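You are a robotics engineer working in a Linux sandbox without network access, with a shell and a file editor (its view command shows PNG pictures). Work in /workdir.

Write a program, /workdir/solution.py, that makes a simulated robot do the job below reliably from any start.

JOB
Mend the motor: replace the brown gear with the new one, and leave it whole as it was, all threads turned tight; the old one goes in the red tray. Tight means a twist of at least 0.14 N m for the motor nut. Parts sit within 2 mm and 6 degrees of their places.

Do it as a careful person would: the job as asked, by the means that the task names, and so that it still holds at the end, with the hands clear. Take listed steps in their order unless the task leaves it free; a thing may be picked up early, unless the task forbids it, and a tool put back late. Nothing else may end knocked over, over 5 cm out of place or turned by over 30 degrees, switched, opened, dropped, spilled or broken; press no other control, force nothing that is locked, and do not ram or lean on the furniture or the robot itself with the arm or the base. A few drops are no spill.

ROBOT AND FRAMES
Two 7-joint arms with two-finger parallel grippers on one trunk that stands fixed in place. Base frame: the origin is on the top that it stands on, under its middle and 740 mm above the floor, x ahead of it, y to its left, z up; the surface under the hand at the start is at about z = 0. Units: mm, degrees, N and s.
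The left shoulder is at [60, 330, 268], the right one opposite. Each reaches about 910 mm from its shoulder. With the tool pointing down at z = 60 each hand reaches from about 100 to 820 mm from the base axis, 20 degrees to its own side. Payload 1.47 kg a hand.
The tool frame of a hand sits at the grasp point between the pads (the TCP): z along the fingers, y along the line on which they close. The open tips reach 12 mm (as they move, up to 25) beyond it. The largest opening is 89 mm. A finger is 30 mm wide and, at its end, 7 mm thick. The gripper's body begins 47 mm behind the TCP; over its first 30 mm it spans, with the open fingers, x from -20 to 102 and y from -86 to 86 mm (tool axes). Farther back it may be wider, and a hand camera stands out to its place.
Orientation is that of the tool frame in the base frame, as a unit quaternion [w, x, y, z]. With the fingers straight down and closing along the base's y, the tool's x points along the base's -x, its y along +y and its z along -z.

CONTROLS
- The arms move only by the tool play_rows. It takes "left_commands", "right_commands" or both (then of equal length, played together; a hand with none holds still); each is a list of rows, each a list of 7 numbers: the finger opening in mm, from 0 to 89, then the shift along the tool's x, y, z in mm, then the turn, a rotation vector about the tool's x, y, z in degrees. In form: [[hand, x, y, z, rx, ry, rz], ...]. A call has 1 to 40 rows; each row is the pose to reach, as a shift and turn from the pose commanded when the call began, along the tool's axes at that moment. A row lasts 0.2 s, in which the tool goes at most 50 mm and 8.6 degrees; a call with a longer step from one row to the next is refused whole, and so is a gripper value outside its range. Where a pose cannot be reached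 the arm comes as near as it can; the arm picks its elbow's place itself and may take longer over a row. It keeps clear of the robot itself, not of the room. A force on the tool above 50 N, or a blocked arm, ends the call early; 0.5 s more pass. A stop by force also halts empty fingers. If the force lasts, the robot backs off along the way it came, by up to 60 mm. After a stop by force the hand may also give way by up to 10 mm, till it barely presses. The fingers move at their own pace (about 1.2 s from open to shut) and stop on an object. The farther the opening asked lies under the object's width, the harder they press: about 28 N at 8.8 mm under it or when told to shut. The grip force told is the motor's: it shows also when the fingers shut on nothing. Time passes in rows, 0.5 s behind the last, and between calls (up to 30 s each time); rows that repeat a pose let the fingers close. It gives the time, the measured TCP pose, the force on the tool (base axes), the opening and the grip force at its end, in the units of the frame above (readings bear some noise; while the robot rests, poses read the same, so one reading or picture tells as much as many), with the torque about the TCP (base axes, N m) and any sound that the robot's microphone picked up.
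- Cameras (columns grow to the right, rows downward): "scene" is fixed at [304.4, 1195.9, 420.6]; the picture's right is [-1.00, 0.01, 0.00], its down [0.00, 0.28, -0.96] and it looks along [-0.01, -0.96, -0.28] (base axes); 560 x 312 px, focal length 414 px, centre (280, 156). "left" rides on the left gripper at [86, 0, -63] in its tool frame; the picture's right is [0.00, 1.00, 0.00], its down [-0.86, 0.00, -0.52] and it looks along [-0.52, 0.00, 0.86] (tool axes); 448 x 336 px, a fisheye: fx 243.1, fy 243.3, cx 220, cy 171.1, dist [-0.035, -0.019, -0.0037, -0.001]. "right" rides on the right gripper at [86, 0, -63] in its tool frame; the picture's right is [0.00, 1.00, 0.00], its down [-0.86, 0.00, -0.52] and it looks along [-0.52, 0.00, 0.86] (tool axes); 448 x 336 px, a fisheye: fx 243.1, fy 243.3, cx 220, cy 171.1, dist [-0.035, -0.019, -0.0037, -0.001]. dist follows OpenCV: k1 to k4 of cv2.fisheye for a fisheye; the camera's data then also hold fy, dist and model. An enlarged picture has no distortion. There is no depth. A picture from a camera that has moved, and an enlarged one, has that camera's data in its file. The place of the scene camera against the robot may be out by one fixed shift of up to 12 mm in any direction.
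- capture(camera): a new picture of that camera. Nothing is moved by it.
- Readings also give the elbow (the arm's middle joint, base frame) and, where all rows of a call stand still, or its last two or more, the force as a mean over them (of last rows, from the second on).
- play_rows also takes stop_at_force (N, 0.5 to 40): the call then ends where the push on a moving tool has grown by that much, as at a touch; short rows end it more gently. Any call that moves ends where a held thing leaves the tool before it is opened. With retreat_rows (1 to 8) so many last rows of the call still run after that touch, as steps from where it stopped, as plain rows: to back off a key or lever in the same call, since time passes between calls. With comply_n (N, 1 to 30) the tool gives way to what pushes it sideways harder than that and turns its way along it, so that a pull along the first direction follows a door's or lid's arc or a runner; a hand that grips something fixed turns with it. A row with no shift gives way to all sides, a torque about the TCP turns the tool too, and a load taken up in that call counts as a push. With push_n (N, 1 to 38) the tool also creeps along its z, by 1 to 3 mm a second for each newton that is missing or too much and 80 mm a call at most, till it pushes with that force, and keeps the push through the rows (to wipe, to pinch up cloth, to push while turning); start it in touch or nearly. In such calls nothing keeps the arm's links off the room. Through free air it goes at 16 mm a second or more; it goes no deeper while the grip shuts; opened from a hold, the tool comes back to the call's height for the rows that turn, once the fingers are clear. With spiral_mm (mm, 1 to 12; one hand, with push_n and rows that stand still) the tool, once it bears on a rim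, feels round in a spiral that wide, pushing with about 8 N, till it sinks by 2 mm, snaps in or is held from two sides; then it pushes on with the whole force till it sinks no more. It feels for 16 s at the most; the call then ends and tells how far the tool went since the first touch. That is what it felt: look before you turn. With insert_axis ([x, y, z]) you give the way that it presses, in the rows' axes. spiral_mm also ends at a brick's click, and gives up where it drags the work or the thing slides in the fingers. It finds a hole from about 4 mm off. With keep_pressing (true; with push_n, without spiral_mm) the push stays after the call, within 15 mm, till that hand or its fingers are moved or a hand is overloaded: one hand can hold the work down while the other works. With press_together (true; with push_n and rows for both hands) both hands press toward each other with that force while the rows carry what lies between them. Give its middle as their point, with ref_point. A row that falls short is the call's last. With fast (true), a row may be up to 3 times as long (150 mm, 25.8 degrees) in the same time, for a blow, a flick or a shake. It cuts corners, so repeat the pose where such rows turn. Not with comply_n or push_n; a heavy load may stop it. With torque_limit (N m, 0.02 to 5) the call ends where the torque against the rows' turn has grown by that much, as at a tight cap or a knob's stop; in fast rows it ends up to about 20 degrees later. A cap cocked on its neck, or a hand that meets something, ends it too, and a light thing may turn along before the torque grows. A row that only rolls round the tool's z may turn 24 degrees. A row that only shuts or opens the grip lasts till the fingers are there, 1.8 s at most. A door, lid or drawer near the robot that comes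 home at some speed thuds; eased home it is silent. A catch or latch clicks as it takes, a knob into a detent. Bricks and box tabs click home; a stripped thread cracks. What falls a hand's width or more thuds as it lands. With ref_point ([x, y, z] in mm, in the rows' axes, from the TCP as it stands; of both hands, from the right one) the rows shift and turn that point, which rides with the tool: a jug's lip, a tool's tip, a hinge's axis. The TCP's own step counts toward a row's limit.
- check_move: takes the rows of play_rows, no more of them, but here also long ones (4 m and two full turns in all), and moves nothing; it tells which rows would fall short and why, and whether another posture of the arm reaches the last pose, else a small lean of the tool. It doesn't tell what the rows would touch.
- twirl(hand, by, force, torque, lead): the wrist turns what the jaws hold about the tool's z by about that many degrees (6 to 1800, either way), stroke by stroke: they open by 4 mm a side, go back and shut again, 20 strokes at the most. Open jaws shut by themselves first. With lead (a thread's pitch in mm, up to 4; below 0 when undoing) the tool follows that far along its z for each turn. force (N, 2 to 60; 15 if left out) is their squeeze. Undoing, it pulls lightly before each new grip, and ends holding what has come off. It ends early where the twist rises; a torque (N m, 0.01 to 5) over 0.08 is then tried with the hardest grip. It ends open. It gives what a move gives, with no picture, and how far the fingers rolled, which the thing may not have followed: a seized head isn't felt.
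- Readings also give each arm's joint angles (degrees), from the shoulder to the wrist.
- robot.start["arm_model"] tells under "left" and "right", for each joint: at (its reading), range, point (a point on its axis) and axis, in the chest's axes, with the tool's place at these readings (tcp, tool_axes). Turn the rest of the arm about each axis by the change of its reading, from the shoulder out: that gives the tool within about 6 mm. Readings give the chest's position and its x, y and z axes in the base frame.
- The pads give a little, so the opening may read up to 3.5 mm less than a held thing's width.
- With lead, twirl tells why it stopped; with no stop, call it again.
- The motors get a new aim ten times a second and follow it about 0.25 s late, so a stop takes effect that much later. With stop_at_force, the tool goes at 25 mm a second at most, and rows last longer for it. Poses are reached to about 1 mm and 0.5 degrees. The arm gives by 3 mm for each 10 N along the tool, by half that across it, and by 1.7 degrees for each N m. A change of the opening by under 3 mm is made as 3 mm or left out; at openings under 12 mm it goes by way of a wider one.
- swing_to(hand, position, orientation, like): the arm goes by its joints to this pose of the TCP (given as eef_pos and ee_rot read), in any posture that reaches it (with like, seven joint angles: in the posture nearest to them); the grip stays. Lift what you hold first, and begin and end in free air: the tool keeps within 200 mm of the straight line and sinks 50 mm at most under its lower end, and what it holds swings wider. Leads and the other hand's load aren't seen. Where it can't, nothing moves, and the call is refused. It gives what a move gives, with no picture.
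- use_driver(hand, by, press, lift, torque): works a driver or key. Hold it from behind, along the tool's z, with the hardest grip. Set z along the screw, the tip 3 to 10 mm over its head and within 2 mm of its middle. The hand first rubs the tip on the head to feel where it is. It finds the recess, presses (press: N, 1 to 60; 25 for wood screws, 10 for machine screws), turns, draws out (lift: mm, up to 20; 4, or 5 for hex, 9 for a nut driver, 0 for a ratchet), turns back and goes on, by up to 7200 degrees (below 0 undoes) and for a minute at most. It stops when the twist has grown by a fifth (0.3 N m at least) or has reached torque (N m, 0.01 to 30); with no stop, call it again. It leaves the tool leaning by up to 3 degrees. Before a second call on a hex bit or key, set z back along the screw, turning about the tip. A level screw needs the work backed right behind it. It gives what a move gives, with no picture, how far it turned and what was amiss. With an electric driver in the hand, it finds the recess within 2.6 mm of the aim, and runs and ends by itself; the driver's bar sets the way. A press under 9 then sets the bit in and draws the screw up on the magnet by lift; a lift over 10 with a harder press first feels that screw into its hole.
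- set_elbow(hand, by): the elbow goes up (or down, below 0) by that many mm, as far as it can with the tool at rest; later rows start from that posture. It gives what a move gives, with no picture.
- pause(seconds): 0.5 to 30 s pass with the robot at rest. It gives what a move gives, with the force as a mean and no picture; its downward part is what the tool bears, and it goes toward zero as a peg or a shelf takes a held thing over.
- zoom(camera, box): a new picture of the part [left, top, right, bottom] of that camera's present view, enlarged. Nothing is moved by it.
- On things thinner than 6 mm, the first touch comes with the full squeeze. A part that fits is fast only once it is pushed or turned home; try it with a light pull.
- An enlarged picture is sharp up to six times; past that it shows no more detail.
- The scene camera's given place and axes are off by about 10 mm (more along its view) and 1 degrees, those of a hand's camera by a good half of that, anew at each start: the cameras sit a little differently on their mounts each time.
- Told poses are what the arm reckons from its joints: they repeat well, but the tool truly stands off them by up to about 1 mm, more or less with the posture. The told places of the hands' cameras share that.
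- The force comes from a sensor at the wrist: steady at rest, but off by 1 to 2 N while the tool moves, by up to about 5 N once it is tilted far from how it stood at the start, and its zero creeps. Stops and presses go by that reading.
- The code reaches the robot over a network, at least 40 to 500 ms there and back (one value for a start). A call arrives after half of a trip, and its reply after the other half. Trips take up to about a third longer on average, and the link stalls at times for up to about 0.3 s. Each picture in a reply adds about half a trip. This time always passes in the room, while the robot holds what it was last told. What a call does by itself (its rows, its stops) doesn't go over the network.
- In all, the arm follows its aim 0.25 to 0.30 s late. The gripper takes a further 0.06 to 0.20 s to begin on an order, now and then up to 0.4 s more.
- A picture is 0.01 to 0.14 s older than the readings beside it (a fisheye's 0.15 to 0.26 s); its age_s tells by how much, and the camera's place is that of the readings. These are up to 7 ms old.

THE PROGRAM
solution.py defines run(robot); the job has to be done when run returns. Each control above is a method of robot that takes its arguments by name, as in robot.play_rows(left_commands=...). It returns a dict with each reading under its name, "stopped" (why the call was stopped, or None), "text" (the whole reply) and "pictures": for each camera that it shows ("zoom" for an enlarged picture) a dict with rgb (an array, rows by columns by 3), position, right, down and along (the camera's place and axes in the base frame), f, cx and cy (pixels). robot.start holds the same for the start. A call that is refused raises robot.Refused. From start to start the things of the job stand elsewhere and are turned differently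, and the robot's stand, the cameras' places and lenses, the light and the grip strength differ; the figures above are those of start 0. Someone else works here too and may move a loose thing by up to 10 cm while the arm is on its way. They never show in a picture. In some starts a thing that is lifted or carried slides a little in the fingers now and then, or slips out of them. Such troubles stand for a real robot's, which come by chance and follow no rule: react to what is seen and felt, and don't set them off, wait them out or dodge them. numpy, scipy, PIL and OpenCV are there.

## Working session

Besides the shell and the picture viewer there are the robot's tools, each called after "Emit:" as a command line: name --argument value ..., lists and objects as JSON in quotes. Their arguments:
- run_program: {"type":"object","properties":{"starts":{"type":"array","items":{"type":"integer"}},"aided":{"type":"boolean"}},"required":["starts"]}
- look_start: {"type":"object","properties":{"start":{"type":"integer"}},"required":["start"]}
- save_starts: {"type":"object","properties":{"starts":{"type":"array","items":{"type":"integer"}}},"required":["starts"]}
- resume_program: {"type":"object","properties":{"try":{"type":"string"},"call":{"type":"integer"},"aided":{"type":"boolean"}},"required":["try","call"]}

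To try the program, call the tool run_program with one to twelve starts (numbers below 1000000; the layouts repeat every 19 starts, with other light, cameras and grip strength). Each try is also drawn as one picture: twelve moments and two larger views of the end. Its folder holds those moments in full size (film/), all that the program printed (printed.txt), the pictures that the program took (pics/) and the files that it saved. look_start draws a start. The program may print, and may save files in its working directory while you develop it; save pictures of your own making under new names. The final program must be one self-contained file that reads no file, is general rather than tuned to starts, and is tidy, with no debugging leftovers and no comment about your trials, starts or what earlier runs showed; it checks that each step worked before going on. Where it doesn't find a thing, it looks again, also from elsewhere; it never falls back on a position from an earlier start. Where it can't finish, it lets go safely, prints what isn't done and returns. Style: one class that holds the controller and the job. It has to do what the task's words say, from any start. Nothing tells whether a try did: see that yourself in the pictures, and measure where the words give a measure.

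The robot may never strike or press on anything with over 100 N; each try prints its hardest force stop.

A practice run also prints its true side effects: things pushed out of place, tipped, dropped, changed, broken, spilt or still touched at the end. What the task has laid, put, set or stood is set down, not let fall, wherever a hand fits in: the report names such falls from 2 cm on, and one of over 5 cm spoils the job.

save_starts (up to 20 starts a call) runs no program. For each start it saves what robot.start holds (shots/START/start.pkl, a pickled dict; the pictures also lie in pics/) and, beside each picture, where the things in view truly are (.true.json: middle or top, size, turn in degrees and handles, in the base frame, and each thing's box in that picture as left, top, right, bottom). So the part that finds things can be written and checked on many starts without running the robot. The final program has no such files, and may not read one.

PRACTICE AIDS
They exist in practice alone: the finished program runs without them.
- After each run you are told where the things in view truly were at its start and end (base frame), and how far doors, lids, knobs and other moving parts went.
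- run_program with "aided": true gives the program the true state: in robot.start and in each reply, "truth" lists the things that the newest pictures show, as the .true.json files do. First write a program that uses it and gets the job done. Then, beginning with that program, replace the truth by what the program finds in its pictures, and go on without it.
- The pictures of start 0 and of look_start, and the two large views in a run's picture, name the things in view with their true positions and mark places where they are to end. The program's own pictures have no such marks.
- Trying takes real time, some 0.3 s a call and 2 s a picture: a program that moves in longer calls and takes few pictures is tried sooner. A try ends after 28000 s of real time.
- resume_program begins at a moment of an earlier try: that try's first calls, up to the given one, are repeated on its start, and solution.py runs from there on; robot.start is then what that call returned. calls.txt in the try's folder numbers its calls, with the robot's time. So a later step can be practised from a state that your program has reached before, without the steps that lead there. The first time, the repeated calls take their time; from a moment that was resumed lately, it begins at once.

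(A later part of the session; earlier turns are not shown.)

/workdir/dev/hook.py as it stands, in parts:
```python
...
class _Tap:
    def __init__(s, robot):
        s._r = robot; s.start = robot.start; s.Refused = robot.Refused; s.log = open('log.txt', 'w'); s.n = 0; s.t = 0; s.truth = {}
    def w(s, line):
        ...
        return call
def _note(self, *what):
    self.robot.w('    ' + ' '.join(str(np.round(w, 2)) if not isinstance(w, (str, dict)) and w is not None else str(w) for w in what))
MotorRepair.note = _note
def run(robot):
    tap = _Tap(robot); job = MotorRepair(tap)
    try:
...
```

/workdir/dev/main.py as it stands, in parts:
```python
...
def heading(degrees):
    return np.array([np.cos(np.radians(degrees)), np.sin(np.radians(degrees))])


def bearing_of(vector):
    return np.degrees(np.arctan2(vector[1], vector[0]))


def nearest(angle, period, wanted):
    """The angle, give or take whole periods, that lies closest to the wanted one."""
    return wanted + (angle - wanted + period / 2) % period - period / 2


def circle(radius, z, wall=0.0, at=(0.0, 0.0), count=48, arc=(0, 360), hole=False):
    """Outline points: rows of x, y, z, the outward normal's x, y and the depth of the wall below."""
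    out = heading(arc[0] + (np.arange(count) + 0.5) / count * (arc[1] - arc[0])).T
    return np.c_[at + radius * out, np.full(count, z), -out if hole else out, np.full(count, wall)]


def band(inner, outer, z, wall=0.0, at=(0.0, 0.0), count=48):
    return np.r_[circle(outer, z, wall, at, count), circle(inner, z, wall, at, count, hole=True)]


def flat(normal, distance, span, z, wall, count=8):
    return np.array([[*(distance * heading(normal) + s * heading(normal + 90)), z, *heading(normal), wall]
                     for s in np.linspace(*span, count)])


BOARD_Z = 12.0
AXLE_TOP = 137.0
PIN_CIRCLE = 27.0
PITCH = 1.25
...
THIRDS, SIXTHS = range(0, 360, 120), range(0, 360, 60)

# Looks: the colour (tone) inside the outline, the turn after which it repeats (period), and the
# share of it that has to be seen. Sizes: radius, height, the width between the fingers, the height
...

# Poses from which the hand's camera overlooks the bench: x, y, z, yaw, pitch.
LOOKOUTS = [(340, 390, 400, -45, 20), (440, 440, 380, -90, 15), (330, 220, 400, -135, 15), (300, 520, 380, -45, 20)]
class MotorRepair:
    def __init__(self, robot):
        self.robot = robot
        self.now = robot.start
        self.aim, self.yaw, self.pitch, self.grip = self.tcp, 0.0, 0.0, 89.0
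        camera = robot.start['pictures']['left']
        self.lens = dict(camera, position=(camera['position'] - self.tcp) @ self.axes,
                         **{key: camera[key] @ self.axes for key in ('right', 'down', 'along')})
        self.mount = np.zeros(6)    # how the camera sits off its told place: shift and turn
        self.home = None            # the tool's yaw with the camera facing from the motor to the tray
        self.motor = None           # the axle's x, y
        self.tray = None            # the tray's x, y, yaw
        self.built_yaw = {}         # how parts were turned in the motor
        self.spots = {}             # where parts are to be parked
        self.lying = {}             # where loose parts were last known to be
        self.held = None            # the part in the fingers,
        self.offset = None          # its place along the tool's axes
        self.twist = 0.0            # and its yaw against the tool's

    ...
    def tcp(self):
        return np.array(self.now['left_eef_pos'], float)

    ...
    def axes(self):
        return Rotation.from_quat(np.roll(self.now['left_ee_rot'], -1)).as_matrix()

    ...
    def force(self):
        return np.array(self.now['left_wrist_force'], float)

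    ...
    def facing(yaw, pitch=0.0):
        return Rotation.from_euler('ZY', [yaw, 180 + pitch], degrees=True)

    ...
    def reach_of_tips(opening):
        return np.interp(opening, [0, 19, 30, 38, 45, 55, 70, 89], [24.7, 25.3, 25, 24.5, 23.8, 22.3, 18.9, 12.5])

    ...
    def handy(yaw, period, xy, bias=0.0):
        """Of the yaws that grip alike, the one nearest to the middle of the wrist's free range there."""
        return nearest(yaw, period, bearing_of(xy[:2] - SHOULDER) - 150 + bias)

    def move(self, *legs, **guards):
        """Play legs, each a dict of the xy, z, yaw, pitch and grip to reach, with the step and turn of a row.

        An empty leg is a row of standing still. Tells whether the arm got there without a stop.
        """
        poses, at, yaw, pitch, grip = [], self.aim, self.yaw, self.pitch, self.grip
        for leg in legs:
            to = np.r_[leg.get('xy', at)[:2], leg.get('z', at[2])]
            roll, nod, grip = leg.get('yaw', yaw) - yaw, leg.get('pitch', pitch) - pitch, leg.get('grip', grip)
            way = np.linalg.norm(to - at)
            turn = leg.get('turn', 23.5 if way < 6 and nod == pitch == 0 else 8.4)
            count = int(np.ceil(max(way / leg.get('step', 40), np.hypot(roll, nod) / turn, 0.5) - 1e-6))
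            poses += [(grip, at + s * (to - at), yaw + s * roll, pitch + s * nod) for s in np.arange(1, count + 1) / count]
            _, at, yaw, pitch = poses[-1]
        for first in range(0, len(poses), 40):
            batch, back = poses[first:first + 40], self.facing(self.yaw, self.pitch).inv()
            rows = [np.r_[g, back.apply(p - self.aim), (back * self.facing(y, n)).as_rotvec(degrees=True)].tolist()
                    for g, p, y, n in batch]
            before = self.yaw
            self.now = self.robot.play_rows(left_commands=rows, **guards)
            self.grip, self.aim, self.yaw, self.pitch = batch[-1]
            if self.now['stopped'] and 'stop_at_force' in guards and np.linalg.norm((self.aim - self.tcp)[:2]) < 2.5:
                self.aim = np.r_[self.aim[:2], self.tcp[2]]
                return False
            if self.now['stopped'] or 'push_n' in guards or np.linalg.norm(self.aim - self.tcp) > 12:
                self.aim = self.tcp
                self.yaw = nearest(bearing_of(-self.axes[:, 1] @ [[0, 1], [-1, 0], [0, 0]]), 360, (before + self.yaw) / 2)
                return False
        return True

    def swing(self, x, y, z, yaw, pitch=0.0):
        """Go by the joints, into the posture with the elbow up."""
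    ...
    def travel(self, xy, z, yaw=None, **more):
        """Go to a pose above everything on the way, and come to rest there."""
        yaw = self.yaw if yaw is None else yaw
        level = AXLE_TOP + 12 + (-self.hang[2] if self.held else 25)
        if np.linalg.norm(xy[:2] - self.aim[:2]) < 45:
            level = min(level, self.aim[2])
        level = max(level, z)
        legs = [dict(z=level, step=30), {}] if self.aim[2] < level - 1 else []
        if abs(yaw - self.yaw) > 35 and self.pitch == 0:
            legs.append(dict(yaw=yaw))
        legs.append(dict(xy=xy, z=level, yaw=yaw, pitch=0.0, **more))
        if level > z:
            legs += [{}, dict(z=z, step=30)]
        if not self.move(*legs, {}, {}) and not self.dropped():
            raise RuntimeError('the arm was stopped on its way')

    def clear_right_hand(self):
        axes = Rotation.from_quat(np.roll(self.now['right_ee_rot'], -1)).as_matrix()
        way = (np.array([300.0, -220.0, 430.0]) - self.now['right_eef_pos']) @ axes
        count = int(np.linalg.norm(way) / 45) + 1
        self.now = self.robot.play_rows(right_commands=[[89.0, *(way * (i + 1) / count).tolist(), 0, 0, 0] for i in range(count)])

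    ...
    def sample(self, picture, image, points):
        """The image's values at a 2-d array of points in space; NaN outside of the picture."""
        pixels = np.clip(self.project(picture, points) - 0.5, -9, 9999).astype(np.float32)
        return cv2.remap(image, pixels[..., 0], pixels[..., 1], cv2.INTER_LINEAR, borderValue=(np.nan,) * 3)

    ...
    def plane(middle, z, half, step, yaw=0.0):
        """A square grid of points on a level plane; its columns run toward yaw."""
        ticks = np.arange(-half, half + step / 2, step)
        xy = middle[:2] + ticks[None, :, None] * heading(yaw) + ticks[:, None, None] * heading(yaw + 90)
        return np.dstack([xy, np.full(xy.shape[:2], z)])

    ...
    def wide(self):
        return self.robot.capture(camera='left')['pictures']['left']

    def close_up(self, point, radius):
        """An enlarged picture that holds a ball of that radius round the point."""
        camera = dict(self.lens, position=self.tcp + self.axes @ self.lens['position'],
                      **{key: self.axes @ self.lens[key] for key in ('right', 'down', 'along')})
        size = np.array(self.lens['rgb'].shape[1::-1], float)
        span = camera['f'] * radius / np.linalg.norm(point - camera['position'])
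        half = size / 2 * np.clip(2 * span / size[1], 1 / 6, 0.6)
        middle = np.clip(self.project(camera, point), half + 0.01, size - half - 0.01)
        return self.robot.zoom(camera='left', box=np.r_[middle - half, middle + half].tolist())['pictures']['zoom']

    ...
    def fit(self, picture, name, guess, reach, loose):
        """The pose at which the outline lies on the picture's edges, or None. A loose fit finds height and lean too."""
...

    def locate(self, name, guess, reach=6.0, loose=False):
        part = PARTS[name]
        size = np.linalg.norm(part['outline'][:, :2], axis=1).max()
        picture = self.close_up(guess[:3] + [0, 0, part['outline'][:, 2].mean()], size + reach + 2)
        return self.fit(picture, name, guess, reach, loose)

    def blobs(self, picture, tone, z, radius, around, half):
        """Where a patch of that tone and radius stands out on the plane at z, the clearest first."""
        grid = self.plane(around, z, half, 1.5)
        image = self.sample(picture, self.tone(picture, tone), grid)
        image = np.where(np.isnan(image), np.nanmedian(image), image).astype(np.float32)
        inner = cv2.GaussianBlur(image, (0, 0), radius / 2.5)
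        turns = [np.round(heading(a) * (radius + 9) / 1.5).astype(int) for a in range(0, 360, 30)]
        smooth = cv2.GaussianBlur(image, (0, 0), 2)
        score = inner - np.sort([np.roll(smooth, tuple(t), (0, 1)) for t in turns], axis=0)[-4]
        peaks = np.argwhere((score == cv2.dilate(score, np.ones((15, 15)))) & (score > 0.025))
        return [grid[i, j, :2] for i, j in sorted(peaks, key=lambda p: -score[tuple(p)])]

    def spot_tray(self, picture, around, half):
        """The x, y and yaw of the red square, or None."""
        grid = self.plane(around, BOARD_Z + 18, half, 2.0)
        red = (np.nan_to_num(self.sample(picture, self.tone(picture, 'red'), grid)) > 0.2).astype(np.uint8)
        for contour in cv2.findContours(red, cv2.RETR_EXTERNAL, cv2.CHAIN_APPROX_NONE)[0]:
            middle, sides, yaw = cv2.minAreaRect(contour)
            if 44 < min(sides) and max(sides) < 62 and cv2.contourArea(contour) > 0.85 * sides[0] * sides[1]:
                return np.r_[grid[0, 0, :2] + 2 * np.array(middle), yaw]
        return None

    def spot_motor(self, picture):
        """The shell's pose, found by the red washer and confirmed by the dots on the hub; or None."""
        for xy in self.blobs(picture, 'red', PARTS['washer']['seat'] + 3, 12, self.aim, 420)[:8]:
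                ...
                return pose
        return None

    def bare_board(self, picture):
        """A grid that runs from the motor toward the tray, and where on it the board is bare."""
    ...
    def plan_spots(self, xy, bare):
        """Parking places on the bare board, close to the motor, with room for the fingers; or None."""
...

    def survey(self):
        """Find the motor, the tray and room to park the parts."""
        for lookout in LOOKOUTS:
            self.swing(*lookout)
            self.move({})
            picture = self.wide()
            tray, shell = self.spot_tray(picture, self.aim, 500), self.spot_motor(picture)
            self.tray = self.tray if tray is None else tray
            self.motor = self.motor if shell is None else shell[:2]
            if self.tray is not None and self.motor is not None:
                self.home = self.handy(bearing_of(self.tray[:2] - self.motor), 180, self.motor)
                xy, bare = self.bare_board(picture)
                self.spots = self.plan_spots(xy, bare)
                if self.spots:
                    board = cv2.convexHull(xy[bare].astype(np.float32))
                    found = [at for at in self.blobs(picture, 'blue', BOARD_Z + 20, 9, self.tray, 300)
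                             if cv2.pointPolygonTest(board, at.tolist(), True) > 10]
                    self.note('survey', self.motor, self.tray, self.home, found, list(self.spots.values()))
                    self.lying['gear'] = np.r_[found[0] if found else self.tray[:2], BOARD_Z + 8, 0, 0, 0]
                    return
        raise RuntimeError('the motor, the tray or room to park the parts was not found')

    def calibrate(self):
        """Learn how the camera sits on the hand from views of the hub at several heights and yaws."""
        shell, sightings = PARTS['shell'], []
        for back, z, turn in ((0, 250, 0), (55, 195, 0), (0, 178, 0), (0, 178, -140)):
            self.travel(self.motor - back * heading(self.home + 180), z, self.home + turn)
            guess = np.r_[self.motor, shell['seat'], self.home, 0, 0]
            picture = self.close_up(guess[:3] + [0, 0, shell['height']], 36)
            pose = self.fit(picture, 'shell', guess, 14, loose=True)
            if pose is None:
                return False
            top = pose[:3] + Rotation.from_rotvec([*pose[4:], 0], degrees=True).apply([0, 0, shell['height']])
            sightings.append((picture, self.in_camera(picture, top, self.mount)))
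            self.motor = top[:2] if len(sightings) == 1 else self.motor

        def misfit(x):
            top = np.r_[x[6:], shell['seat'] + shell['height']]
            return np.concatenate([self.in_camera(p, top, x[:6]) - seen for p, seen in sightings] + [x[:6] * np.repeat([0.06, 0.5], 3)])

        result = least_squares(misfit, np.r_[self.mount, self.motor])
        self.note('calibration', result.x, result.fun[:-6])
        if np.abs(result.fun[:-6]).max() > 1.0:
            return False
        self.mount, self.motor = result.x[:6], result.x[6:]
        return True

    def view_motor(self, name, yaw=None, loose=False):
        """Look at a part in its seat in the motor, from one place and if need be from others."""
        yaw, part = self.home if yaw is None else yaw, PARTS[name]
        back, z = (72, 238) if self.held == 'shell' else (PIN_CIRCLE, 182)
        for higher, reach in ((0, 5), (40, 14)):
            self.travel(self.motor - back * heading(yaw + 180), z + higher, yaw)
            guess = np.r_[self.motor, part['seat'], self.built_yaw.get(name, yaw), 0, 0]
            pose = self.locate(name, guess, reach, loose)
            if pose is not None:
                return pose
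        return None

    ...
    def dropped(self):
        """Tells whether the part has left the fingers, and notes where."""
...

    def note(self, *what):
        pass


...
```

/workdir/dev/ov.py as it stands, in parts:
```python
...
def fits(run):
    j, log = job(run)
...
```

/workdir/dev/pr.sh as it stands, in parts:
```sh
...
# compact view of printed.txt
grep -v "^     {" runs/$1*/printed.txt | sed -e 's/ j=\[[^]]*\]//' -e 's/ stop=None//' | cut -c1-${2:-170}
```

View /tmp/m.png

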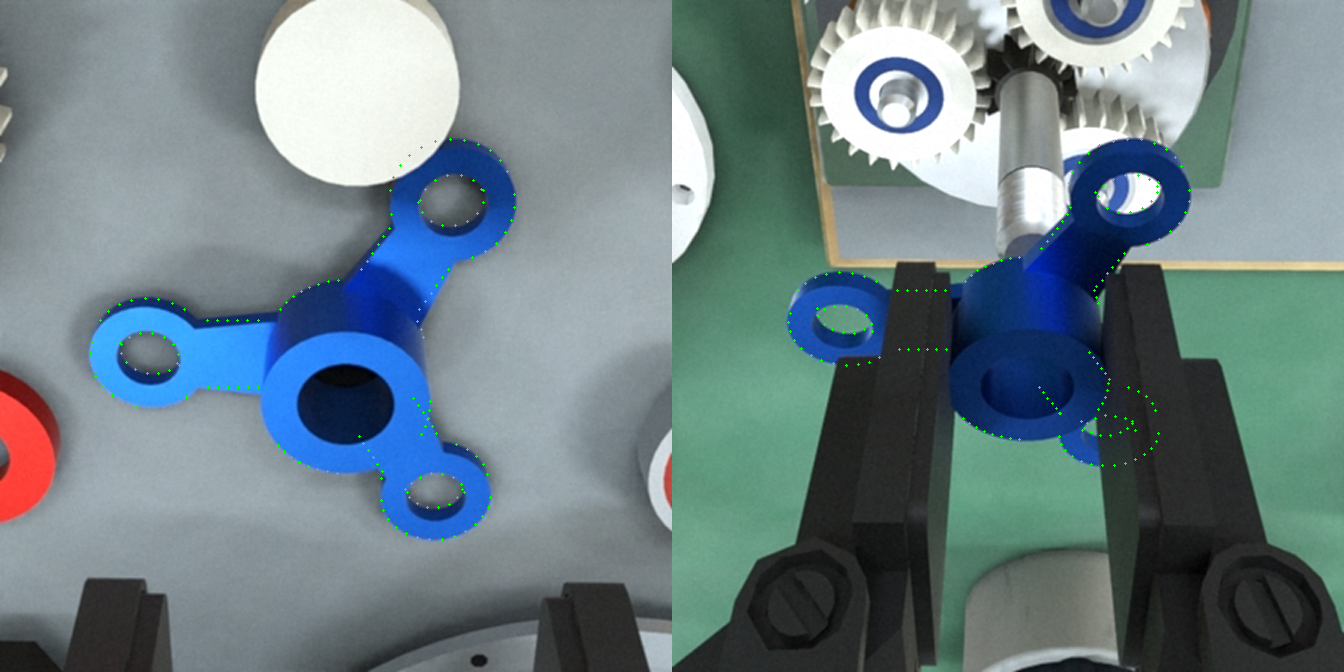

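```bash
cd /workdir && cp dev/main.py dev/main_v1.py && python3 - <<'EOF'
s = open('dev/main.py').read()
def rep(a, b):
    global s
    assert s.count(a) == 1, (s.count(a), a)
    s = s.replace(a, b)
def between(a, b, new):
    global s
    i, k = s.index(a), s.index(b)
    s = s[:i] + new + s[k:]

between("# Looks: the colour", "# Poses from which", '''# Looks: the colour (tone) inside the outline, the turn after which it repeats (period), the share of
# it that has to be seen, and the colour and radius of a patch that shows it from afar (mark).
# Sizes: radius, height, the width between the fingers, the height of the fingertips over the
# underside (bite), that of the underside in the motor (seat) and where teeth or pins meet (mesh).
GEAR = dict(tone='blue', period=0, share=0.6, mark=('blue', 9), outline=band(6.22, 9.24, 12),
            radius=19, height=12, width=38, bite=2, seat=75, on='gear set', mesh=86.5)
PARTS = {
    'nut': dict(
        tone='dark', period=60, share=0.4, mark=('dark', 10),
        outline=np.vstack([flat(a, 9.5, (-4.4, 4.4), 15, 15) for a in SIXTHS] + [circle(6.25, 15, count=24)]),
        radius=11, height=15, width=19, bite=1.8, seat=127, on='shell'),
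    'washer': dict(
        tone='red', period=0, share=0.52, mark=('red', 12), outline=band(6.27, 12.45, 5, 5),
        radius=12.5, height=5, width=25, bite=0.7, seat=122, on='shell'),
    'shell': dict(
        tone='dark', period=60, share=0.5, mark=('dark', 7),
        outline=np.vstack([circle(2.05, 78, 0, 17.5 * heading(a), 12) for a in SIXTHS]),
        radius=60, height=78, width=44, bite=62, seat=44, on='bearing'),
    'bearing': dict(
        tone='red', period=0, share=0.45, mark=('red', 11), outline=band(8.6, 11.75, 8),
        radius=14, height=8, width=28, bite=0.7, seat=101, on='gear set'),
    'retainer': dict(
        tone='blue', period=120, share=0.25, mark=('blue', 13),
        outline=np.vstack([rows for a in THIRDS for rows in (
            circle(7.96, 3, 3, PIN_CIRCLE * heading(a), 20, (a - 135, a + 135)),
            circle(4.3, 3, 3, PIN_CIRCLE * heading(a), 16, hole=True),
            circle(10.95, 14, 14, count=8, arc=(a + 32, a + 88)),
            flat(a + 90, 4.9, (-19, -12), 3, 3, 6), flat(a - 90, 4.9, (12, 19), 3, 3, 6))]),
        radius=35, height=14, width=22, bite=4.5, seat=87, on='gear set', mesh=93.5),
    'new gear': GEAR,
    'brown gear': GEAR,
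    'gear set': dict(
        tone='blue', period=120, share=0.3, mark=('blue', 9), height=12, seat=75,
        outline=np.vstack([circle(9.24, 12, 0, PIN_CIRCLE * heading(a), 32) for a in THIRDS])),
}

''')
rep("""        self.lying = {}             # where loose parts were last known to be
""", """        self.lying = {}             # the poses of the parts that are out of their seats
""")
rep("""            if self.now['stopped'] and 'stop_at_force' in guards and np.linalg.norm((self.aim - self.tcp)[:2]) < 2.5:
                self.aim = np.r_[self.aim[:2], self.tcp[2]]
                return False
            if self.now['stopped'] or 'push_n' in guards or np.linalg.norm(self.aim - self.tcp) > 12:
                self.aim = self.tcp
                self.yaw = nearest(bearing_of(-self.axes[:, 1] @ [[0, 1], [-1, 0], [0, 0]]), 360, (before + self.yaw) / 2)
                return False
        return True
""", """            stopped = bool(self.now['stopped']) or np.linalg.norm(self.aim - self.tcp) > 12
            if stopped and 'stop_at_force' in guards and np.linalg.norm((self.aim - self.tcp)[:2]) < 2.5:
                self.aim = np.r_[self.aim[:2], self.tcp[2]]
            elif stopped or 'push_n' in guards:
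                self.aim = self.tcp
                self.yaw = nearest(bearing_of(self.axes[:, 1]) - 90, 360, (before + self.yaw) / 2)
            self.check_grip()
            if stopped:
                return False
        return True

    def check_grip(self):
        \"\"\"Notice when the held part has left the fingers.\"\"\"
        if not self.held or self.grip > 0:
            return
        least = PARTS[self.held]['width'] - 5
        if self.now['stopped'] and self.now['left_gripper_width'] > least:
            self.now = self.robot.pause(seconds=0.5)
        if self.now['left_gripper_width'] < least:
            name, self.held = self.held, None
            self.lying[name] = np.r_[self.tcp[:2], BOARD_Z, self.yaw + self.twist, 0, 0]
            raise RuntimeError(f'the {name} slipped out of the fingers')
""")
rep("""        if not self.move(*legs, {}, {}) and not self.dropped():
""", """        if not self.move(*legs, {}, {}):
""")
rep("""        span = camera['f'] * radius / np.linalg.norm(point - camera['position'])
        half = size / 2 * np.clip(2 * span / size[1], 1 / 6, 0.6)
""", """        half = np.clip(1.1 * camera['f'] * radius / np.linalg.norm(point - camera['position']), size[0] / 12, size[1] / 2.2)
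""")
between("    def locate(self", "    def blobs(self", '''    def locate(self, name, guess, reach=6.0, loose=False):
        """A part's pose from a close-up, or None. A loose part keeps the guessed height if that fits."""
        part = PARTS[name]
        size = np.linalg.norm(part['outline'][:, :2], axis=1).max()
        picture = self.close_up(guess[:3] + [0, 0, part['outline'][:, 2].mean()], size + reach + 2)
        pose = self.fit(picture, name, guess, reach, loose)
        if loose and (pose is None or abs(pose[2] - guess[2]) < 2.5 and np.hypot(*pose[4:]) < 3.5):
            level = self.fit(picture, name, np.r_[guess[:4], 0, 0], reach, False)
            pose = pose if level is None else level
        if pose is not None and part is GEAR and (self.brownness(picture, pose) > 0.12) != (name == 'brown gear'):
            return None
        return pose

    def brownness(self, picture, gear):
        value = np.nanmedian(self.sample(picture, self.tone(picture, 'brown'), circle(13.5, gear[2] + 12, at=gear[:2])[None, :, :3]))
        self.note('brownness', value)
        return value

''')
between("    def survey(self):", "    def calibrate(self):", '''    def overlook(self, lookout):
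        self.swing(*lookout)
        self.move({})
        return self.wide()

    def find_motor(self):
        for lookout in LOOKOUTS:
            picture = self.overlook(lookout)
            shell = self.spot_motor(picture)
            if shell is not None:
                self.motor, self.home = shell[:2], self.handy(0, 1, shell)
                if self.calibrate():
                    return picture
        raise RuntimeError('the motor was not found')

    def survey(self):
        """Find the motor, the tray, the new gear and room to park the other parts."""
        picture = self.find_motor()
        for lookout in LOOKOUTS[1:] + LOOKOUTS[:1]:
            self.tray = self.spot_tray(picture)
            if self.tray is not None:
                self.home = self.handy(bearing_of(self.tray[:2] - self.motor), 180, self.motor)
                xy, bare = self.bare_board(picture)
                self.spots = self.plan_spots(xy, bare)
                board = cv2.convexHull(xy[bare].astype(np.float32))
                gears = [at for at in self.blobs(picture, 'blue', BOARD_Z + PAD + 12, 9, self.tray, 300)
                         if cv2.pointPolygonTest(board, at.tolist(), True) > 10]
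                self.note('survey', self.motor, self.tray, self.home, gears, self.spots and np.ravel(list(self.spots.values())))
                if self.spots and gears:
                    self.lying['new gear'] = np.r_[gears[0], BOARD_Z + PAD, 0, 0, 0]
                    return
            picture = self.overlook(lookout)
        raise RuntimeError('the tray, the new gear or room to park the parts was not found')

''')
rep("BOARD_Z = 12.0\n", "BOARD_Z = 12.0\nPAD = 8.0\n")
rep("""    def spot_tray(self, picture, around, half):
        \"\"\"The x, y and yaw of the red square, or None.\"\"\"
        grid = self.plane(around, BOARD_Z + 18, half, 2.0)
""", """    def spot_tray(self, picture):
        \"\"\"The x, y and yaw of the red square, or None.\"\"\"
        grid = self.plane(picture['position'], BOARD_Z + 18, 500, 2.0)
""")
rep("((0, 250, 0), (55, 195, 0), (0, 178, 0), (0, 178, -140)):", "((0, 250, 40), (55, 195, 40), (0, 178, 40), (0, 178, -100)):")
between("    def view_motor(self", "    def note(self", '''    def search(self, name, near, heights):
        """Look over the bench for a part whose underside is at one of these heights; gives its rough pose."""
        part = PARTS[name]
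        tone, radius = part['mark']
        others = [pose for other, pose in self.lying.items() if other != name]
        for lookout in [(*(near[:2] - 40 * heading(self.home + 180)), 300, self.home, 10)] + LOOKOUTS:
            picture = self.overlook(lookout)
            eye, top = picture['position'], heights[0] + part['height']
            found = self.blobs(picture, tone, top, radius, near, 300)[:12]
            for xy in sorted(found, key=lambda at: np.linalg.norm(at - near[:2]))[:6]:
                if any(np.linalg.norm(xy - pose[:2]) < 12 for pose in others):
                    continue
                reach = PIN_CIRCLE + 8 if name in ('gear set', 'retainer') else 10
                close_up = self.close_up(np.r_[xy, top], 2.2 * reach + 14)
                for z in heights:
                    at = eye + (np.r_[xy, top] - eye) * (z + part['height'] - eye[2]) / (top - eye[2])
                    pose = self.fit(close_up, name, np.r_[at[:2], z, near[3], 0, 0], reach, len(heights) > 1)
                    if pose is not None and -8 < pose[2] < AXLE_TOP + 8 and np.hypot(*pose[4:]) < 25:
                        yield pose
                        break

    def find_in_motor(self, name, yaw):
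        """Look at a part in its seat, which tells where the axle stands."""
        seat, turn = PARTS[name]['seat'], self.built_yaw.get(name, yaw)

        def view(xy, higher, reach):
            back, z = (72, 238) if self.held == 'shell' else (PIN_CIRCLE, 182)
            self.travel(xy[:2] - back * heading(yaw + 180), z + higher, yaw)
            return self.locate(name, np.r_[xy[:2], seat, turn, 0, 0], reach)

        def views():
            yield view(self.motor, 0, 5)
            yield view(self.motor, 40, 14)
            for pose in self.search(name, np.r_[self.motor, seat, turn], [seat]):
                yield view(pose, 0, 6)

        pose = self.first(views(), f'the {name} was not found in the motor')
        self.motor = pose[:2]
        self.built_yaw.setdefault(name, pose[3])
        return pose

    def find_loose(self, name, yaw):
        """The pose of a part that is out of its seat: where it was last, else wherever it is now."""
        part = PARTS[name]

        def view(guess):
            z = max(guess[2] + part['height'] + 60, AXLE_TOP + 40 if self.near_motor(guess, 150) else 125)
            self.travel(guess[:2] - PIN_CIRCLE * heading(yaw + 180), z, yaw, grip=part['width'] + 10)
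            return self.locate(name, guess, 9, loose=True)

        def views():
            yield view(self.lying[name])
            for pose in self.search(name, self.lying[name], [BOARD_Z, 40, 70, 100, 125]):
                yield view(pose)

        self.lying[name] = self.first(views(), f'the {name} was not found')
        return self.lying[name]

    def find_tray(self):
        """The tray's middle, looked up anew with a part in the hand."""
        def views():
            self.travel(self.tray[:2] - 70 * self.ahead, 220)
            yield self.spot_tray(self.wide())
            for lookout in LOOKOUTS:
                yield self.spot_tray(self.overlook(lookout))

        self.tray = self.first(views(), 'the tray was not found')
        self.note('tray', self.tray)
        return self.tray[:2]

    @staticmethod
    def first(sightings, complaint):
        for sighting in sightings:
            if sighting is not None:
                return sighting
        raise RuntimeError(complaint)

    def near_motor(self, xy, distance):
        return np.linalg.norm(xy[:2] - self.motor) < distance

    def check_hand(self):
        """Measure how the held part sits in the fingers; it has to sit level and near their middle."""
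        pose = self.locate(self.held, np.r_[self.tcp + self.hang, self.yaw + self.twist, 0, 0], 9, loose=True)
        if pose is None:
            raise RuntimeError(f'the {self.held} has shifted in the fingers')
        self.offset, self.twist = self.facing(self.yaw).inv().apply(pose[:3] - self.tcp), pose[3] - self.yaw
        self.note('offset', self.offset)
        if np.hypot(*pose[4:]) > 3.5 or abs(self.offset[0]) > 7:
            raise RuntimeError(f'the {self.held} has shifted in the fingers')

    # ------------------------------------------------------------------ handling

    def grasp(self, name, pose, yaw):
        part = PARTS[name]
        z = pose[2] + part['bite'] + self.reach_of_tips(part['width'])
        self.move(dict(xy=pose, yaw=yaw, grip=part['width'] + 10), {}, dict(z=z + min(part['height'], 20) + 4, step=20))
        self.move(dict(z=z, step=5), stop_at_force=5)
        if self.aim[2] < z + 2.5:
            self.move(dict(grip=0))
        if self.grip > 0 or abs(self.now['left_gripper_width'] - part['width']) > 2:
            self.open_and_rise(part['width'])
            raise RuntimeError(f'the {name} could not be gripped')
        self.held, self.offset, self.twist = name, np.array([0, 0, self.tcp[2] - pose[2]]), pose[3] - yaw

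    def open_and_rise(self, width):
        self.move(dict(grip=width + 9), dict(z=self.aim[2] + 12, step=6), dict(z=self.aim[2] + 45, step=25))

    def release(self):
        name, self.lying[self.held] = self.held, np.r_[self.tcp + self.hang, self.yaw + self.twist, 0, 0]
        self.held = None
        self.open_and_rise(PARTS[name]['width'])

    def lift(self):
        """Take the held part up, clear of the axle if it is on the motor."""
        clear = AXLE_TOP + 4 - self.hang[2]
        if not self.near_motor(self.aim, 60) or self.aim[2] > clear:
            return
        if self.held == 'bearing' and self.near_motor(self.aim, 5):
            self.wring(clear)
        elif not self.move(dict(z=min(self.aim[2] + 55, clear), step=5), stop_at_force=14):
            name = self.held
            self.move(dict(z=self.aim[2] - 25, step=3), stop_at_force=6)
            self.release()
            raise RuntimeError(f'the {name} was stuck')

    def wring(self, z):
        """Work a tight part along the axle by turning it to and fro, which takes little axial force."""
        start, yaw = self.aim[2], self.yaw
        count = 2 * int(np.ceil(abs(z - start) / 9))
        for i in range(0, count, 2):
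            there, back = (start + (z - start) * (i + k) / count for k in (1, 2))
            self.move(dict(z=there, yaw=yaw - 130), dict(z=back, yaw=yaw))
            if self.force[2] > 25:
                return

    def set_down(self, xy, z, yaw):
        """Stand the held part at that place."""
        name = self.held
        self.travel(xy, z + 16 - self.hang[2], yaw)
        self.move(dict(z=self.aim[2] - 36, step=2.5), stop_at_force=3)
        self.release()
        self.lying[name][2] = z

    def lower_into(self, place):
        """Lower the held part over its axle or pin, feeling for the bore and the mesh."""
        part, hang, yaw = PARTS[self.held], self.hang, self.yaw
        low = place[2] - hang[2]
        floor = max(low, place[2] + part['bite'] + self.reach_of_tips(part['width']) - 1)
        twists = iter((1, -1, 2, -2, 3) * 2)
        for _ in range(8):
            if self.aim[2] > floor + 1.5:
                self.move(dict(z=low - 1.2, step=5), stop_at_force=10)
            self.note('lowered', self.tcp[2] + hang[2] - place[2])
            if self.tcp[2] < floor + 1.5:
                return
            if abs(self.tcp[2] + hang[2] - part.get('mesh', 0)) < 2.5:
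                self.move(dict(z=self.aim[2] + 2), dict(yaw=yaw + next(twists) * (3.5 if part is GEAR else 1.5)))
            else:
                self.move({}, {}, push_n=8, spiral_mm=3)
        raise RuntimeError(f'the {self.held} did not go down')

    def press_home(self, name, place):
        """Press on a part with the fingertips astride its axle, and feel whether it is down in its seat."""
        part = PARTS[name]
        opening = 15 if part['width'] < 30 else 22
        top = place[2] + part['height'] + self.reach_of_tips(opening)
        self.move(dict(xy=place, grip=opening), {}, dict(z=min(self.aim[2], top + 24), step=15))
        self.move(dict(z=top - 14, step=4), stop_at_force=32 if name == 'bearing' else 8)
        proud = self.tcp[2] - top
        self.note('proud', name, proud)
        self.move(dict(z=AXLE_TOP + 40, step=20))
        if abs(proud) > 1.5:
            self.lying[name][:3] = place + [0, 0, max(proud, 0)]
            raise RuntimeError(f'the {name} did not sit in its place')
        del self.lying[name]

    def attempt(self, step, *names):
        """Run a step; after a setback, put away what is in the hand and begin the step anew."""
        for tries_left in range(5, -1, -1):
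            try:
                self.put_away()
                return step(*names)
            except (RuntimeError, self.robot.Refused) as setback:
                print('Setback:', setback)
                self.note('SETBACK', str(setback))
                if not tries_left:
                    raise

    def put_away(self):
        """Take what the hand holds to the tray or to its parking place."""
        if self.held:
            self.lift()
            if self.held == 'brown gear':
                self.set_down(self.find_tray(), BOARD_Z + 4, self.yaw)
            else:
                self.set_down(*self.spots[self.held], self.yaw if self.held == 'new gear' else self.home)

    def pick_up(self, name, yaw):
        """Take a part that is out of its seat."""
        pose = self.find_loose(name, yaw)
        self.grasp(name, pose, nearest(pose[3] - 90, 60, yaw) if PARTS[name]['period'] else yaw)
        self.lift()

    # ------------------------------------------------------------------ the job

    def undo_nut(self):
        part = PARTS['nut']
        pose = self.find_in_motor('nut', self.yaw)
        self.find_in_motor('shell', self.yaw)
        start = self.handy(pose[3] - 90, 60, self.motor, -100)
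        self.grasp('nut', np.r_[self.motor, pose[2:]], start)
        xy, z, regrip = self.motor, self.aim[2], []
        for _ in range(24):
            z += PITCH / 2
            self.move(*regrip, dict(z=z, yaw=start + 180), dict(z=z + 2.5), {})
            if self.force[2] > -3 and self.move(dict(z=z + 14, step=4), stop_at_force=7):
                return
            xy = xy + 0.05 * self.force[:2]
            regrip = [dict(z=z), dict(grip=part['width'] + 9), dict(xy=xy), dict(yaw=start), dict(grip=0)]
        self.release()
        raise RuntimeError('the nut did not come off')

    def worn_pin(self, gears):
        """The place of the pin that the brown gear came on."""
        return gears[:2] + PIN_CIRCLE * heading(gears[3])

    def gear_yaw(self):
        """The tool's yaw at which the fingers pass between the gears."""
        return self.handy(self.built_yaw['gear set'], 180, self.motor)

    def find_brown_gear(self):
        gears = self.find_in_motor('gear set', self.home)
        picture = self.close_up(gears[:3] + [0, 0, 12], 52)
        brown = [self.brownness(picture, np.r_[gears[:2] + PIN_CIRCLE * heading(gears[3] + a), gears[2]]) for a in THIRDS]
        if max(brown) - np.median(brown) < 0.08:
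            raise RuntimeError('no brown gear was found')
        self.built_yaw['gear set'] = gears[3] + THIRDS[int(np.argmax(brown))]

    def take_off(self, name):
        """Take a part from the motor to its parking place, or to the tray, and see that it lies there."""
        part = PARTS[name]
        yaw = self.gear_yaw() if part is GEAR else self.home
        if name not in self.lying:
            if name == 'nut':
                self.undo_nut()
            elif part['on'] == 'gear set' and name != 'bearing':
                gears = self.find_in_motor('gear set', yaw)
                at = self.worn_pin(gears) if part is GEAR else gears[:2]
                self.grasp(name, np.r_[at, part['seat'], gears[3:]], nearest(gears[3] + 90, 60, yaw) if name == 'retainer' else yaw)
            else:
                self.grasp(name, self.find_in_motor(name, yaw), yaw)
            self.put_away()
        for _ in range(2):
            pose = self.find_loose(name, yaw)
            goal = self.tray[:2] if part is GEAR else self.spots[name][0]
            if np.linalg.norm(pose[:2] - goal) < 25 and pose[2] < BOARD_Z + 12:
                return
            self.pick_up(name, yaw)
            self.put_away()
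        raise RuntimeError(f'the {name} did not stay where it was put')

    def bring(self, name, yaw, yaw_there):
        """Fetch a part and hold it over its place in the motor. Gives that place."""
        part = PARTS[name]
        self.pick_up(name, yaw)
        under = self.find_in_motor(part['on'], yaw_there)
        self.check_hand()
        if name in ('retainer', 'shell'):
            self.move(dict(yaw=nearest((under[3] if name == 'retainer' else self.built_yaw[name]) - self.twist, part['period'], yaw)))
        place = np.r_[self.worn_pin(under) if part is GEAR else under[:2], part['seat']]
        self.move(dict(xy=place[:2] - self.hang[:2], step=20), {})
        return place

    def put_on(self, name):
        yaw = self.gear_yaw() if name == 'new gear' else self.home
        place = self.bring(name, yaw, yaw)
        if name == 'bearing':
            self.move(dict(z=AXLE_TOP - 8 - self.hang[2], step=4), stop_at_force=6)
            self.note('bearing touch', self.tcp[2] + self.hang[2])
            self.wring(place[2] - self.hang[2] - 1)
        else:
            self.lower_into(place)
        self.release()
        self.press_home(name, place)

    def do_up_nut(self):
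        part = PARTS['nut']
        start = self.handy(self.home, 1, self.motor, 75)
        place = self.bring('nut', self.home, start)
        hang = self.hang
        self.move(dict(z=AXLE_TOP - 8 - hang[2], step=3), stop_at_force=4)
        self.note('nut touch', self.tcp[2] + hang[2])
        xy, z, regrip = self.motor, self.aim[2] - 1, []
        for stroke in range(22):
            z -= PITCH / 2
            if not self.move(*regrip, dict(z=z, yaw=start - 180), torque_limit=0.12):
                break
            xy = xy + 0.05 * self.force[:2]
            regrip = [dict(grip=part['width'] + 9), dict(xy=xy), dict(yaw=start), dict(grip=0)]
        self.note('nut seated', stroke, self.yaw, self.tcp[2] + hang[2])
        yaw = nearest(self.yaw, 60, start - 60)
        self.move(dict(grip=part['width'] + 9), dict(xy=xy), dict(yaw=yaw), dict(grip=0), {})
        self.move(dict(yaw=yaw - 60, turn=2), torque_limit=0.22)
        self.now = self.robot.pause(seconds=0.5)
        self.note('tight', yaw - self.yaw, self.now['left_moment'], self.now['left_gripper_width'])
        self.release()
        self.press_home('nut', place)

    def mend(self):
        self.clear_right_hand()
        self.survey()
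        self.spots = {name: (xy, BOARD_Z) for name, xy in self.spots.items()}
        self.spots['new gear'] = self.lying['new gear'][:2], self.lying['new gear'][2]
        for name in ('nut', 'washer', 'shell', 'bearing', 'retainer'):
            self.attempt(self.take_off, name)
        self.attempt(self.find_brown_gear)
        self.attempt(self.take_off, 'brown gear')
        self.attempt(self.put_on, 'new gear')
        self.swing(*self.motor, 200, self.home)
        for name in ('retainer', 'bearing', 'shell', 'washer'):
            self.attempt(self.put_on, name)
        self.attempt(self.do_up_nut)
        self.travel(self.motor + 120 * heading(self.home + 180), 300, self.home)

''')
open('dev/main.py', 'w').write(s)
h = open('dev/hook.py').read()
h = h.replace("s._r = robot;", "s._r = robot; s.setbacks = 0;")
h = h.replace("""def _note(self, *what):
""", """def _note(self, *what):
    if what[0] == 'SETBACK':
        self.robot.setbacks += 1
        if self.robot.setbacks > 7: raise KeyError('too many setbacks')
""")
open('dev/hook.py', 'w').write(h)
EOF
python3 -c "import sys; sys.path.insert(0,'dev'); import main" && python3 -m pyflakes dev/main.py; cat dev/main.py dev/hook.py > solution.py
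```

```text
python3.13: No module named pyflakes
```

```bash
cd /workdir && sed -i 's/self.handy(0, 1, shell)/self.handy(0, 1, shell, 40)/; s/((0, 250, 40), (55, 195, 40), (0, 178, 40), (0, 178, -100)):/((0, 250, 0), (55, 195, 0), (0, 178, 0), (0, 178, -140)):/' dev/main.py && cat dev/main.py dev/hook.py > solution.py && cat > dev/lg.sh <<'EOF'
#!/bin/bash
# compact log: lg.sh run from to [width]
awk -v a=$2 -v b=$3 '/^#/{n=substr($1,2)+0} n>=a && n<=b' runs/$1/log.txt | sed -e 's/ j=\[[^]]*\]//' -e 's/stopped in row/STOP/' -e 's/ (left hand): the force on the tool changed.*//' -e "s/{'stop_at_force': \([0-9]*\)}/sf\1/" -e 's/  */ /g' | cut -c1-${4:-150}
EOF
chmod +x dev/lg.sh
```

```text
(no output)
```

Emit:
run_program --starts '[0,3,12,13]' --aided true

```text
start 0: the program ran to its end; ended at 622 s after 283 calls; force stops 0; side effects: none; picture: runs/020_start0/film.png
truly, at the start (base frame, mm): gear middle [416.0, 496.0, 26.0], turned -135.0 degrees; motor shell middle [227.0, 261.0, 83.0], turned -135.0 degrees; red axle washer middle [227.0, 261.0, 124.0], turned -135.0 degrees; motor nut middle [227.0, 261.0, 134.0], turned -135.0 degrees; red tray top [504.0, 549.0, 16.0], turned -135.0 degrees; hub motor leaflet middle [363.0, 42.0, 133.0], turned -134.0 degrees; red tray middle [504.0, 549.0, 24.0], turned -135.0 degrees; motor parts board middle [373.0, 362.0, 10.0], turned -135.0 degrees; motor core middle [227.0, 261.0, 74.0], turned -135.0 degrees
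truly, at the end (base frame, mm): gear middle [208.0, 278.0, 81.0], turned -135.0 degrees; gear middle [220.0, 233.0, 81.0], turned -134.0 degrees; gear middle [253.0, 267.0, 81.0], turned -135.0 degrees; blue gear retainer middle [222.0, 265.0, 94.0], turned -135.0 degrees; axle bearing middle [227.0, 259.0, 107.0], turned -151.0 degrees; motor shell middle [370.0, 319.0, 51.0], turned -135.0 degrees; red axle washer middle [451.0, 354.0, 15.0], turned -135.0 degrees; motor nut middle [466.0, 386.0, 20.0], turned 16.0 degrees; brown gear middle [505.0, 548.0, 22.0], turned -135.0 degrees; red tray top [504.0, 549.0, 16.0], turned -135.0 degrees; motor core middle [227.0, 259.0, 74.0], turned -135.0 degrees; motor parts board middle [373.0, 361.0, 10.0], turned -135.0 degrees; hub motor leaflet middle [363.0, 42.0, 133.0], turned -134.0 degrees; red tray middle [504.0, 549.0, 24.0], turned -135.0 degrees
Setback: the bearing did not sit in its place
Setback: the bearing did not sit in its place
Setback: the bearing did not sit in its place
Setback: the bearing did not sit in its place
Setback: the bearing did not sit in its place
Setback: the bearing did not sit in its place
FAILED RuntimeError('the bearing did not sit in its place') 283

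start 3: the program ran to its end; ended at 124 s after 46 calls; force stops 4, the hardest at 58 N; side effects: hm nut is still touched; motor build leaflet is still touched; picture: runs/020_start3/film.png
truly, at the start (base frame, mm): gear middle [416.0, 426.0, 26.0], turned -135.0 degrees; motor shell middle [227.0, 190.0, 83.0], turned -135.0 degrees; red axle washer middle [227.0, 190.0, 124.0], turned -135.0 degrees; motor nut middle [227.0, 190.0, 134.0], turned -135.0 degrees; red tray top [504.0, 479.0, 16.0], turned -135.0 degrees; hub motor leaflet middle [446.0, 43.0, 133.0], turned -134.0 degrees; red tray middle [504.0, 479.0, 24.0], turned -135.0 degrees; motor parts board middle [373.0, 291.0, 10.0], turned -135.0 degrees; motor core middle [227.0, 190.0, 74.0], turned -135.0 degrees
truly, at the end (base frame, mm): gear middle [416.0, 426.0, 26.0], turned -135.0 degrees; motor shell middle [227.0, 190.0, 83.0], turned -135.0 degrees; red axle washer middle [227.0, 190.0, 125.0], turned -135.0 degrees; motor nut middle [544.0, 211.0, 52.0], turned 17.0 degrees; red tray top [504.0, 479.0, 16.0], turned -135.0 degrees; hub motor leaflet middle [468.0, 26.0, 133.0], turned -139.0 degrees; motor parts board middle [373.0, 291.0, 10.0], turned -135.0 degrees; red lead middle [747.0, 180.0, 3.0]; red tray middle [504.0, 479.0, 24.0], turned -135.0 degrees; purple lead middle [822.0, 255.0, 3.0]; motor core middle [227.0, 190.0, 74.0], turned -135.0 degrees; blue plug middle [815.0, 382.0, 6.0], turned 45.0 degrees; blue plug middle [844.0, 411.0, 6.0], turned 45.0 degrees; blue lead middle [897.0, 329.0, 3.0]; green plug middle [890.0, 457.0, 6.0], turned 45.0 degrees
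Setback: the arm was stopped on its way
Setback: the arm was stopped on its way
Setback: the arm was stopped on its way
Setback: the arm was stopped on its way
Setback: the arm was stopped on its way
Setback: the arm was stopped on its way
FAILED RuntimeError('the arm was stopped on its way') 46

start 12: the program ran to its end; ended at 477 s after 232 calls; force stops 0; side effects: none; picture: runs/020_start12/film.png
truly, at the start (base frame, mm): gear middle [416.0, 497.0, 26.0], turned -135.0 degrees; motor shell middle [227.0, 261.0, 83.0], turned -135.0 degrees; red axle washer middle [227.0, 261.0, 124.0], turned -135.0 degrees; motor nut middle [227.0, 261.0, 134.0], turned -135.0 degrees; red tray top [504.0, 550.0, 16.0], turned -135.0 degrees; hub motor leaflet middle [400.0, 86.0, 133.0], turned -136.0 degrees; motor parts board middle [373.0, 362.0, 10.0], turned -135.0 degrees; red tray middle [504.0, 550.0, 24.0], turned -135.0 degrees; motor core middle [227.0, 261.0, 74.0], turned -135.0 degrees
truly, at the end (base frame, mm): gear middle [208.0, 280.0, 81.0], turned -135.0 degrees; gear middle [253.0, 268.0, 81.0], turned -135.0 degrees; blue gear retainer middle [223.0, 266.0, 94.0], turned -135.0 degrees; axle bearing middle [227.0, 261.0, 105.0], turned -149.0 degrees; motor shell middle [226.0, 261.0, 83.0], turned -135.0 degrees; red axle washer middle [458.0, 352.0, 15.0], turned -136.0 degrees; motor nut middle [466.0, 388.0, 20.0], turned 16.0 degrees; brown gear middle [505.0, 549.0, 22.0], turned -135.0 degrees; red tray top [504.0, 550.0, 16.0], turned -135.0 degrees; motor parts board middle [373.0, 362.0, 10.0], turned -135.0 degrees; red tray middle [504.0, 550.0, 24.0], turned -135.0 degrees; red plug middle [665.0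, 303.0, 6.0], turned 45.0 degrees; red plug middle [694.0, 332.0, 6.0], turned 45.0 degrees; motor core middle [227.0, 261.0, 74.0], turned -135.0 degrees; hub motor leaflet middle [400.0, 86.0, 133.0], turned -136.0 degrees; red lead middle [747.0, 251.0, 3.0]
Setback: the retainer has shifted in the fingers
Setback: the washer could not be gripped
Setback: the washer could not be gripped
Setback: the washer could not be gripped
Setback: the washer could not be gripped
Setback: the washer could not be gripped
Setback: the washer could not be gripped
FAILED RuntimeError('the washer could not be gripped') 232

start 13: the program ran to its end; ended at 481 s after 222 calls; force stops 0; side effects: none; picture: runs/020_start13/film.png
truly, at the start (base frame, mm): gear middle [451.0, 532.0, 26.0], turned -135.0 degrees; motor shell middle [262.0, 296.0, 83.0], turned -135.0 degrees; red axle washer middle [262.0, 296.0, 124.0], turned -135.0 degrees; motor nut middle [262.0, 296.0, 134.0], turned -135.0 degrees; red tray top [539.0, 585.0, 16.0], turned -135.0 degrees; hub motor leaflet middle [476.0, 167.0, 133.0], turned -136.0 degrees; motor core middle [262.0, 296.0, 74.0], turned -135.0 degrees; motor parts board middle [409.0, 398.0, 10.0], turned -135.0 degrees
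truly, at the end (base frame, mm): gear middle [244.0, 316.0, 81.0], turned -135.0 degrees; gear middle [289.0, 304.0, 81.0], turned -135.0 degrees; blue gear retainer middle [258.0, 302.0, 94.0], turned -135.0 degrees; axle bearing middle [263.0, 297.0, 105.0], turned -147.0 degrees; motor shell middle [263.0, 297.0, 83.0], turned -135.0 degrees; red axle washer middle [263.0, 297.0, 124.0], turned -147.0 degrees; motor nut middle [263.0, 297.0, 134.0], turned 65.0 degrees; brown gear middle [542.0, 585.0, 22.0], turned -135.0 degrees; red tray top [540.0, 585.0, 16.0], turned -135.0 degrees; motor core middle [263.0, 297.0, 74.0], turned -135.0 degrees; motor parts board middle [409.0, 398.0, 10.0], turned -135.0 degrees; hub motor leaflet middle [476.0, 167.0, 133.0], turned -136.0 degrees; red tray middle [540.0, 585.0, 24.0], turned -135.0 degrees
```

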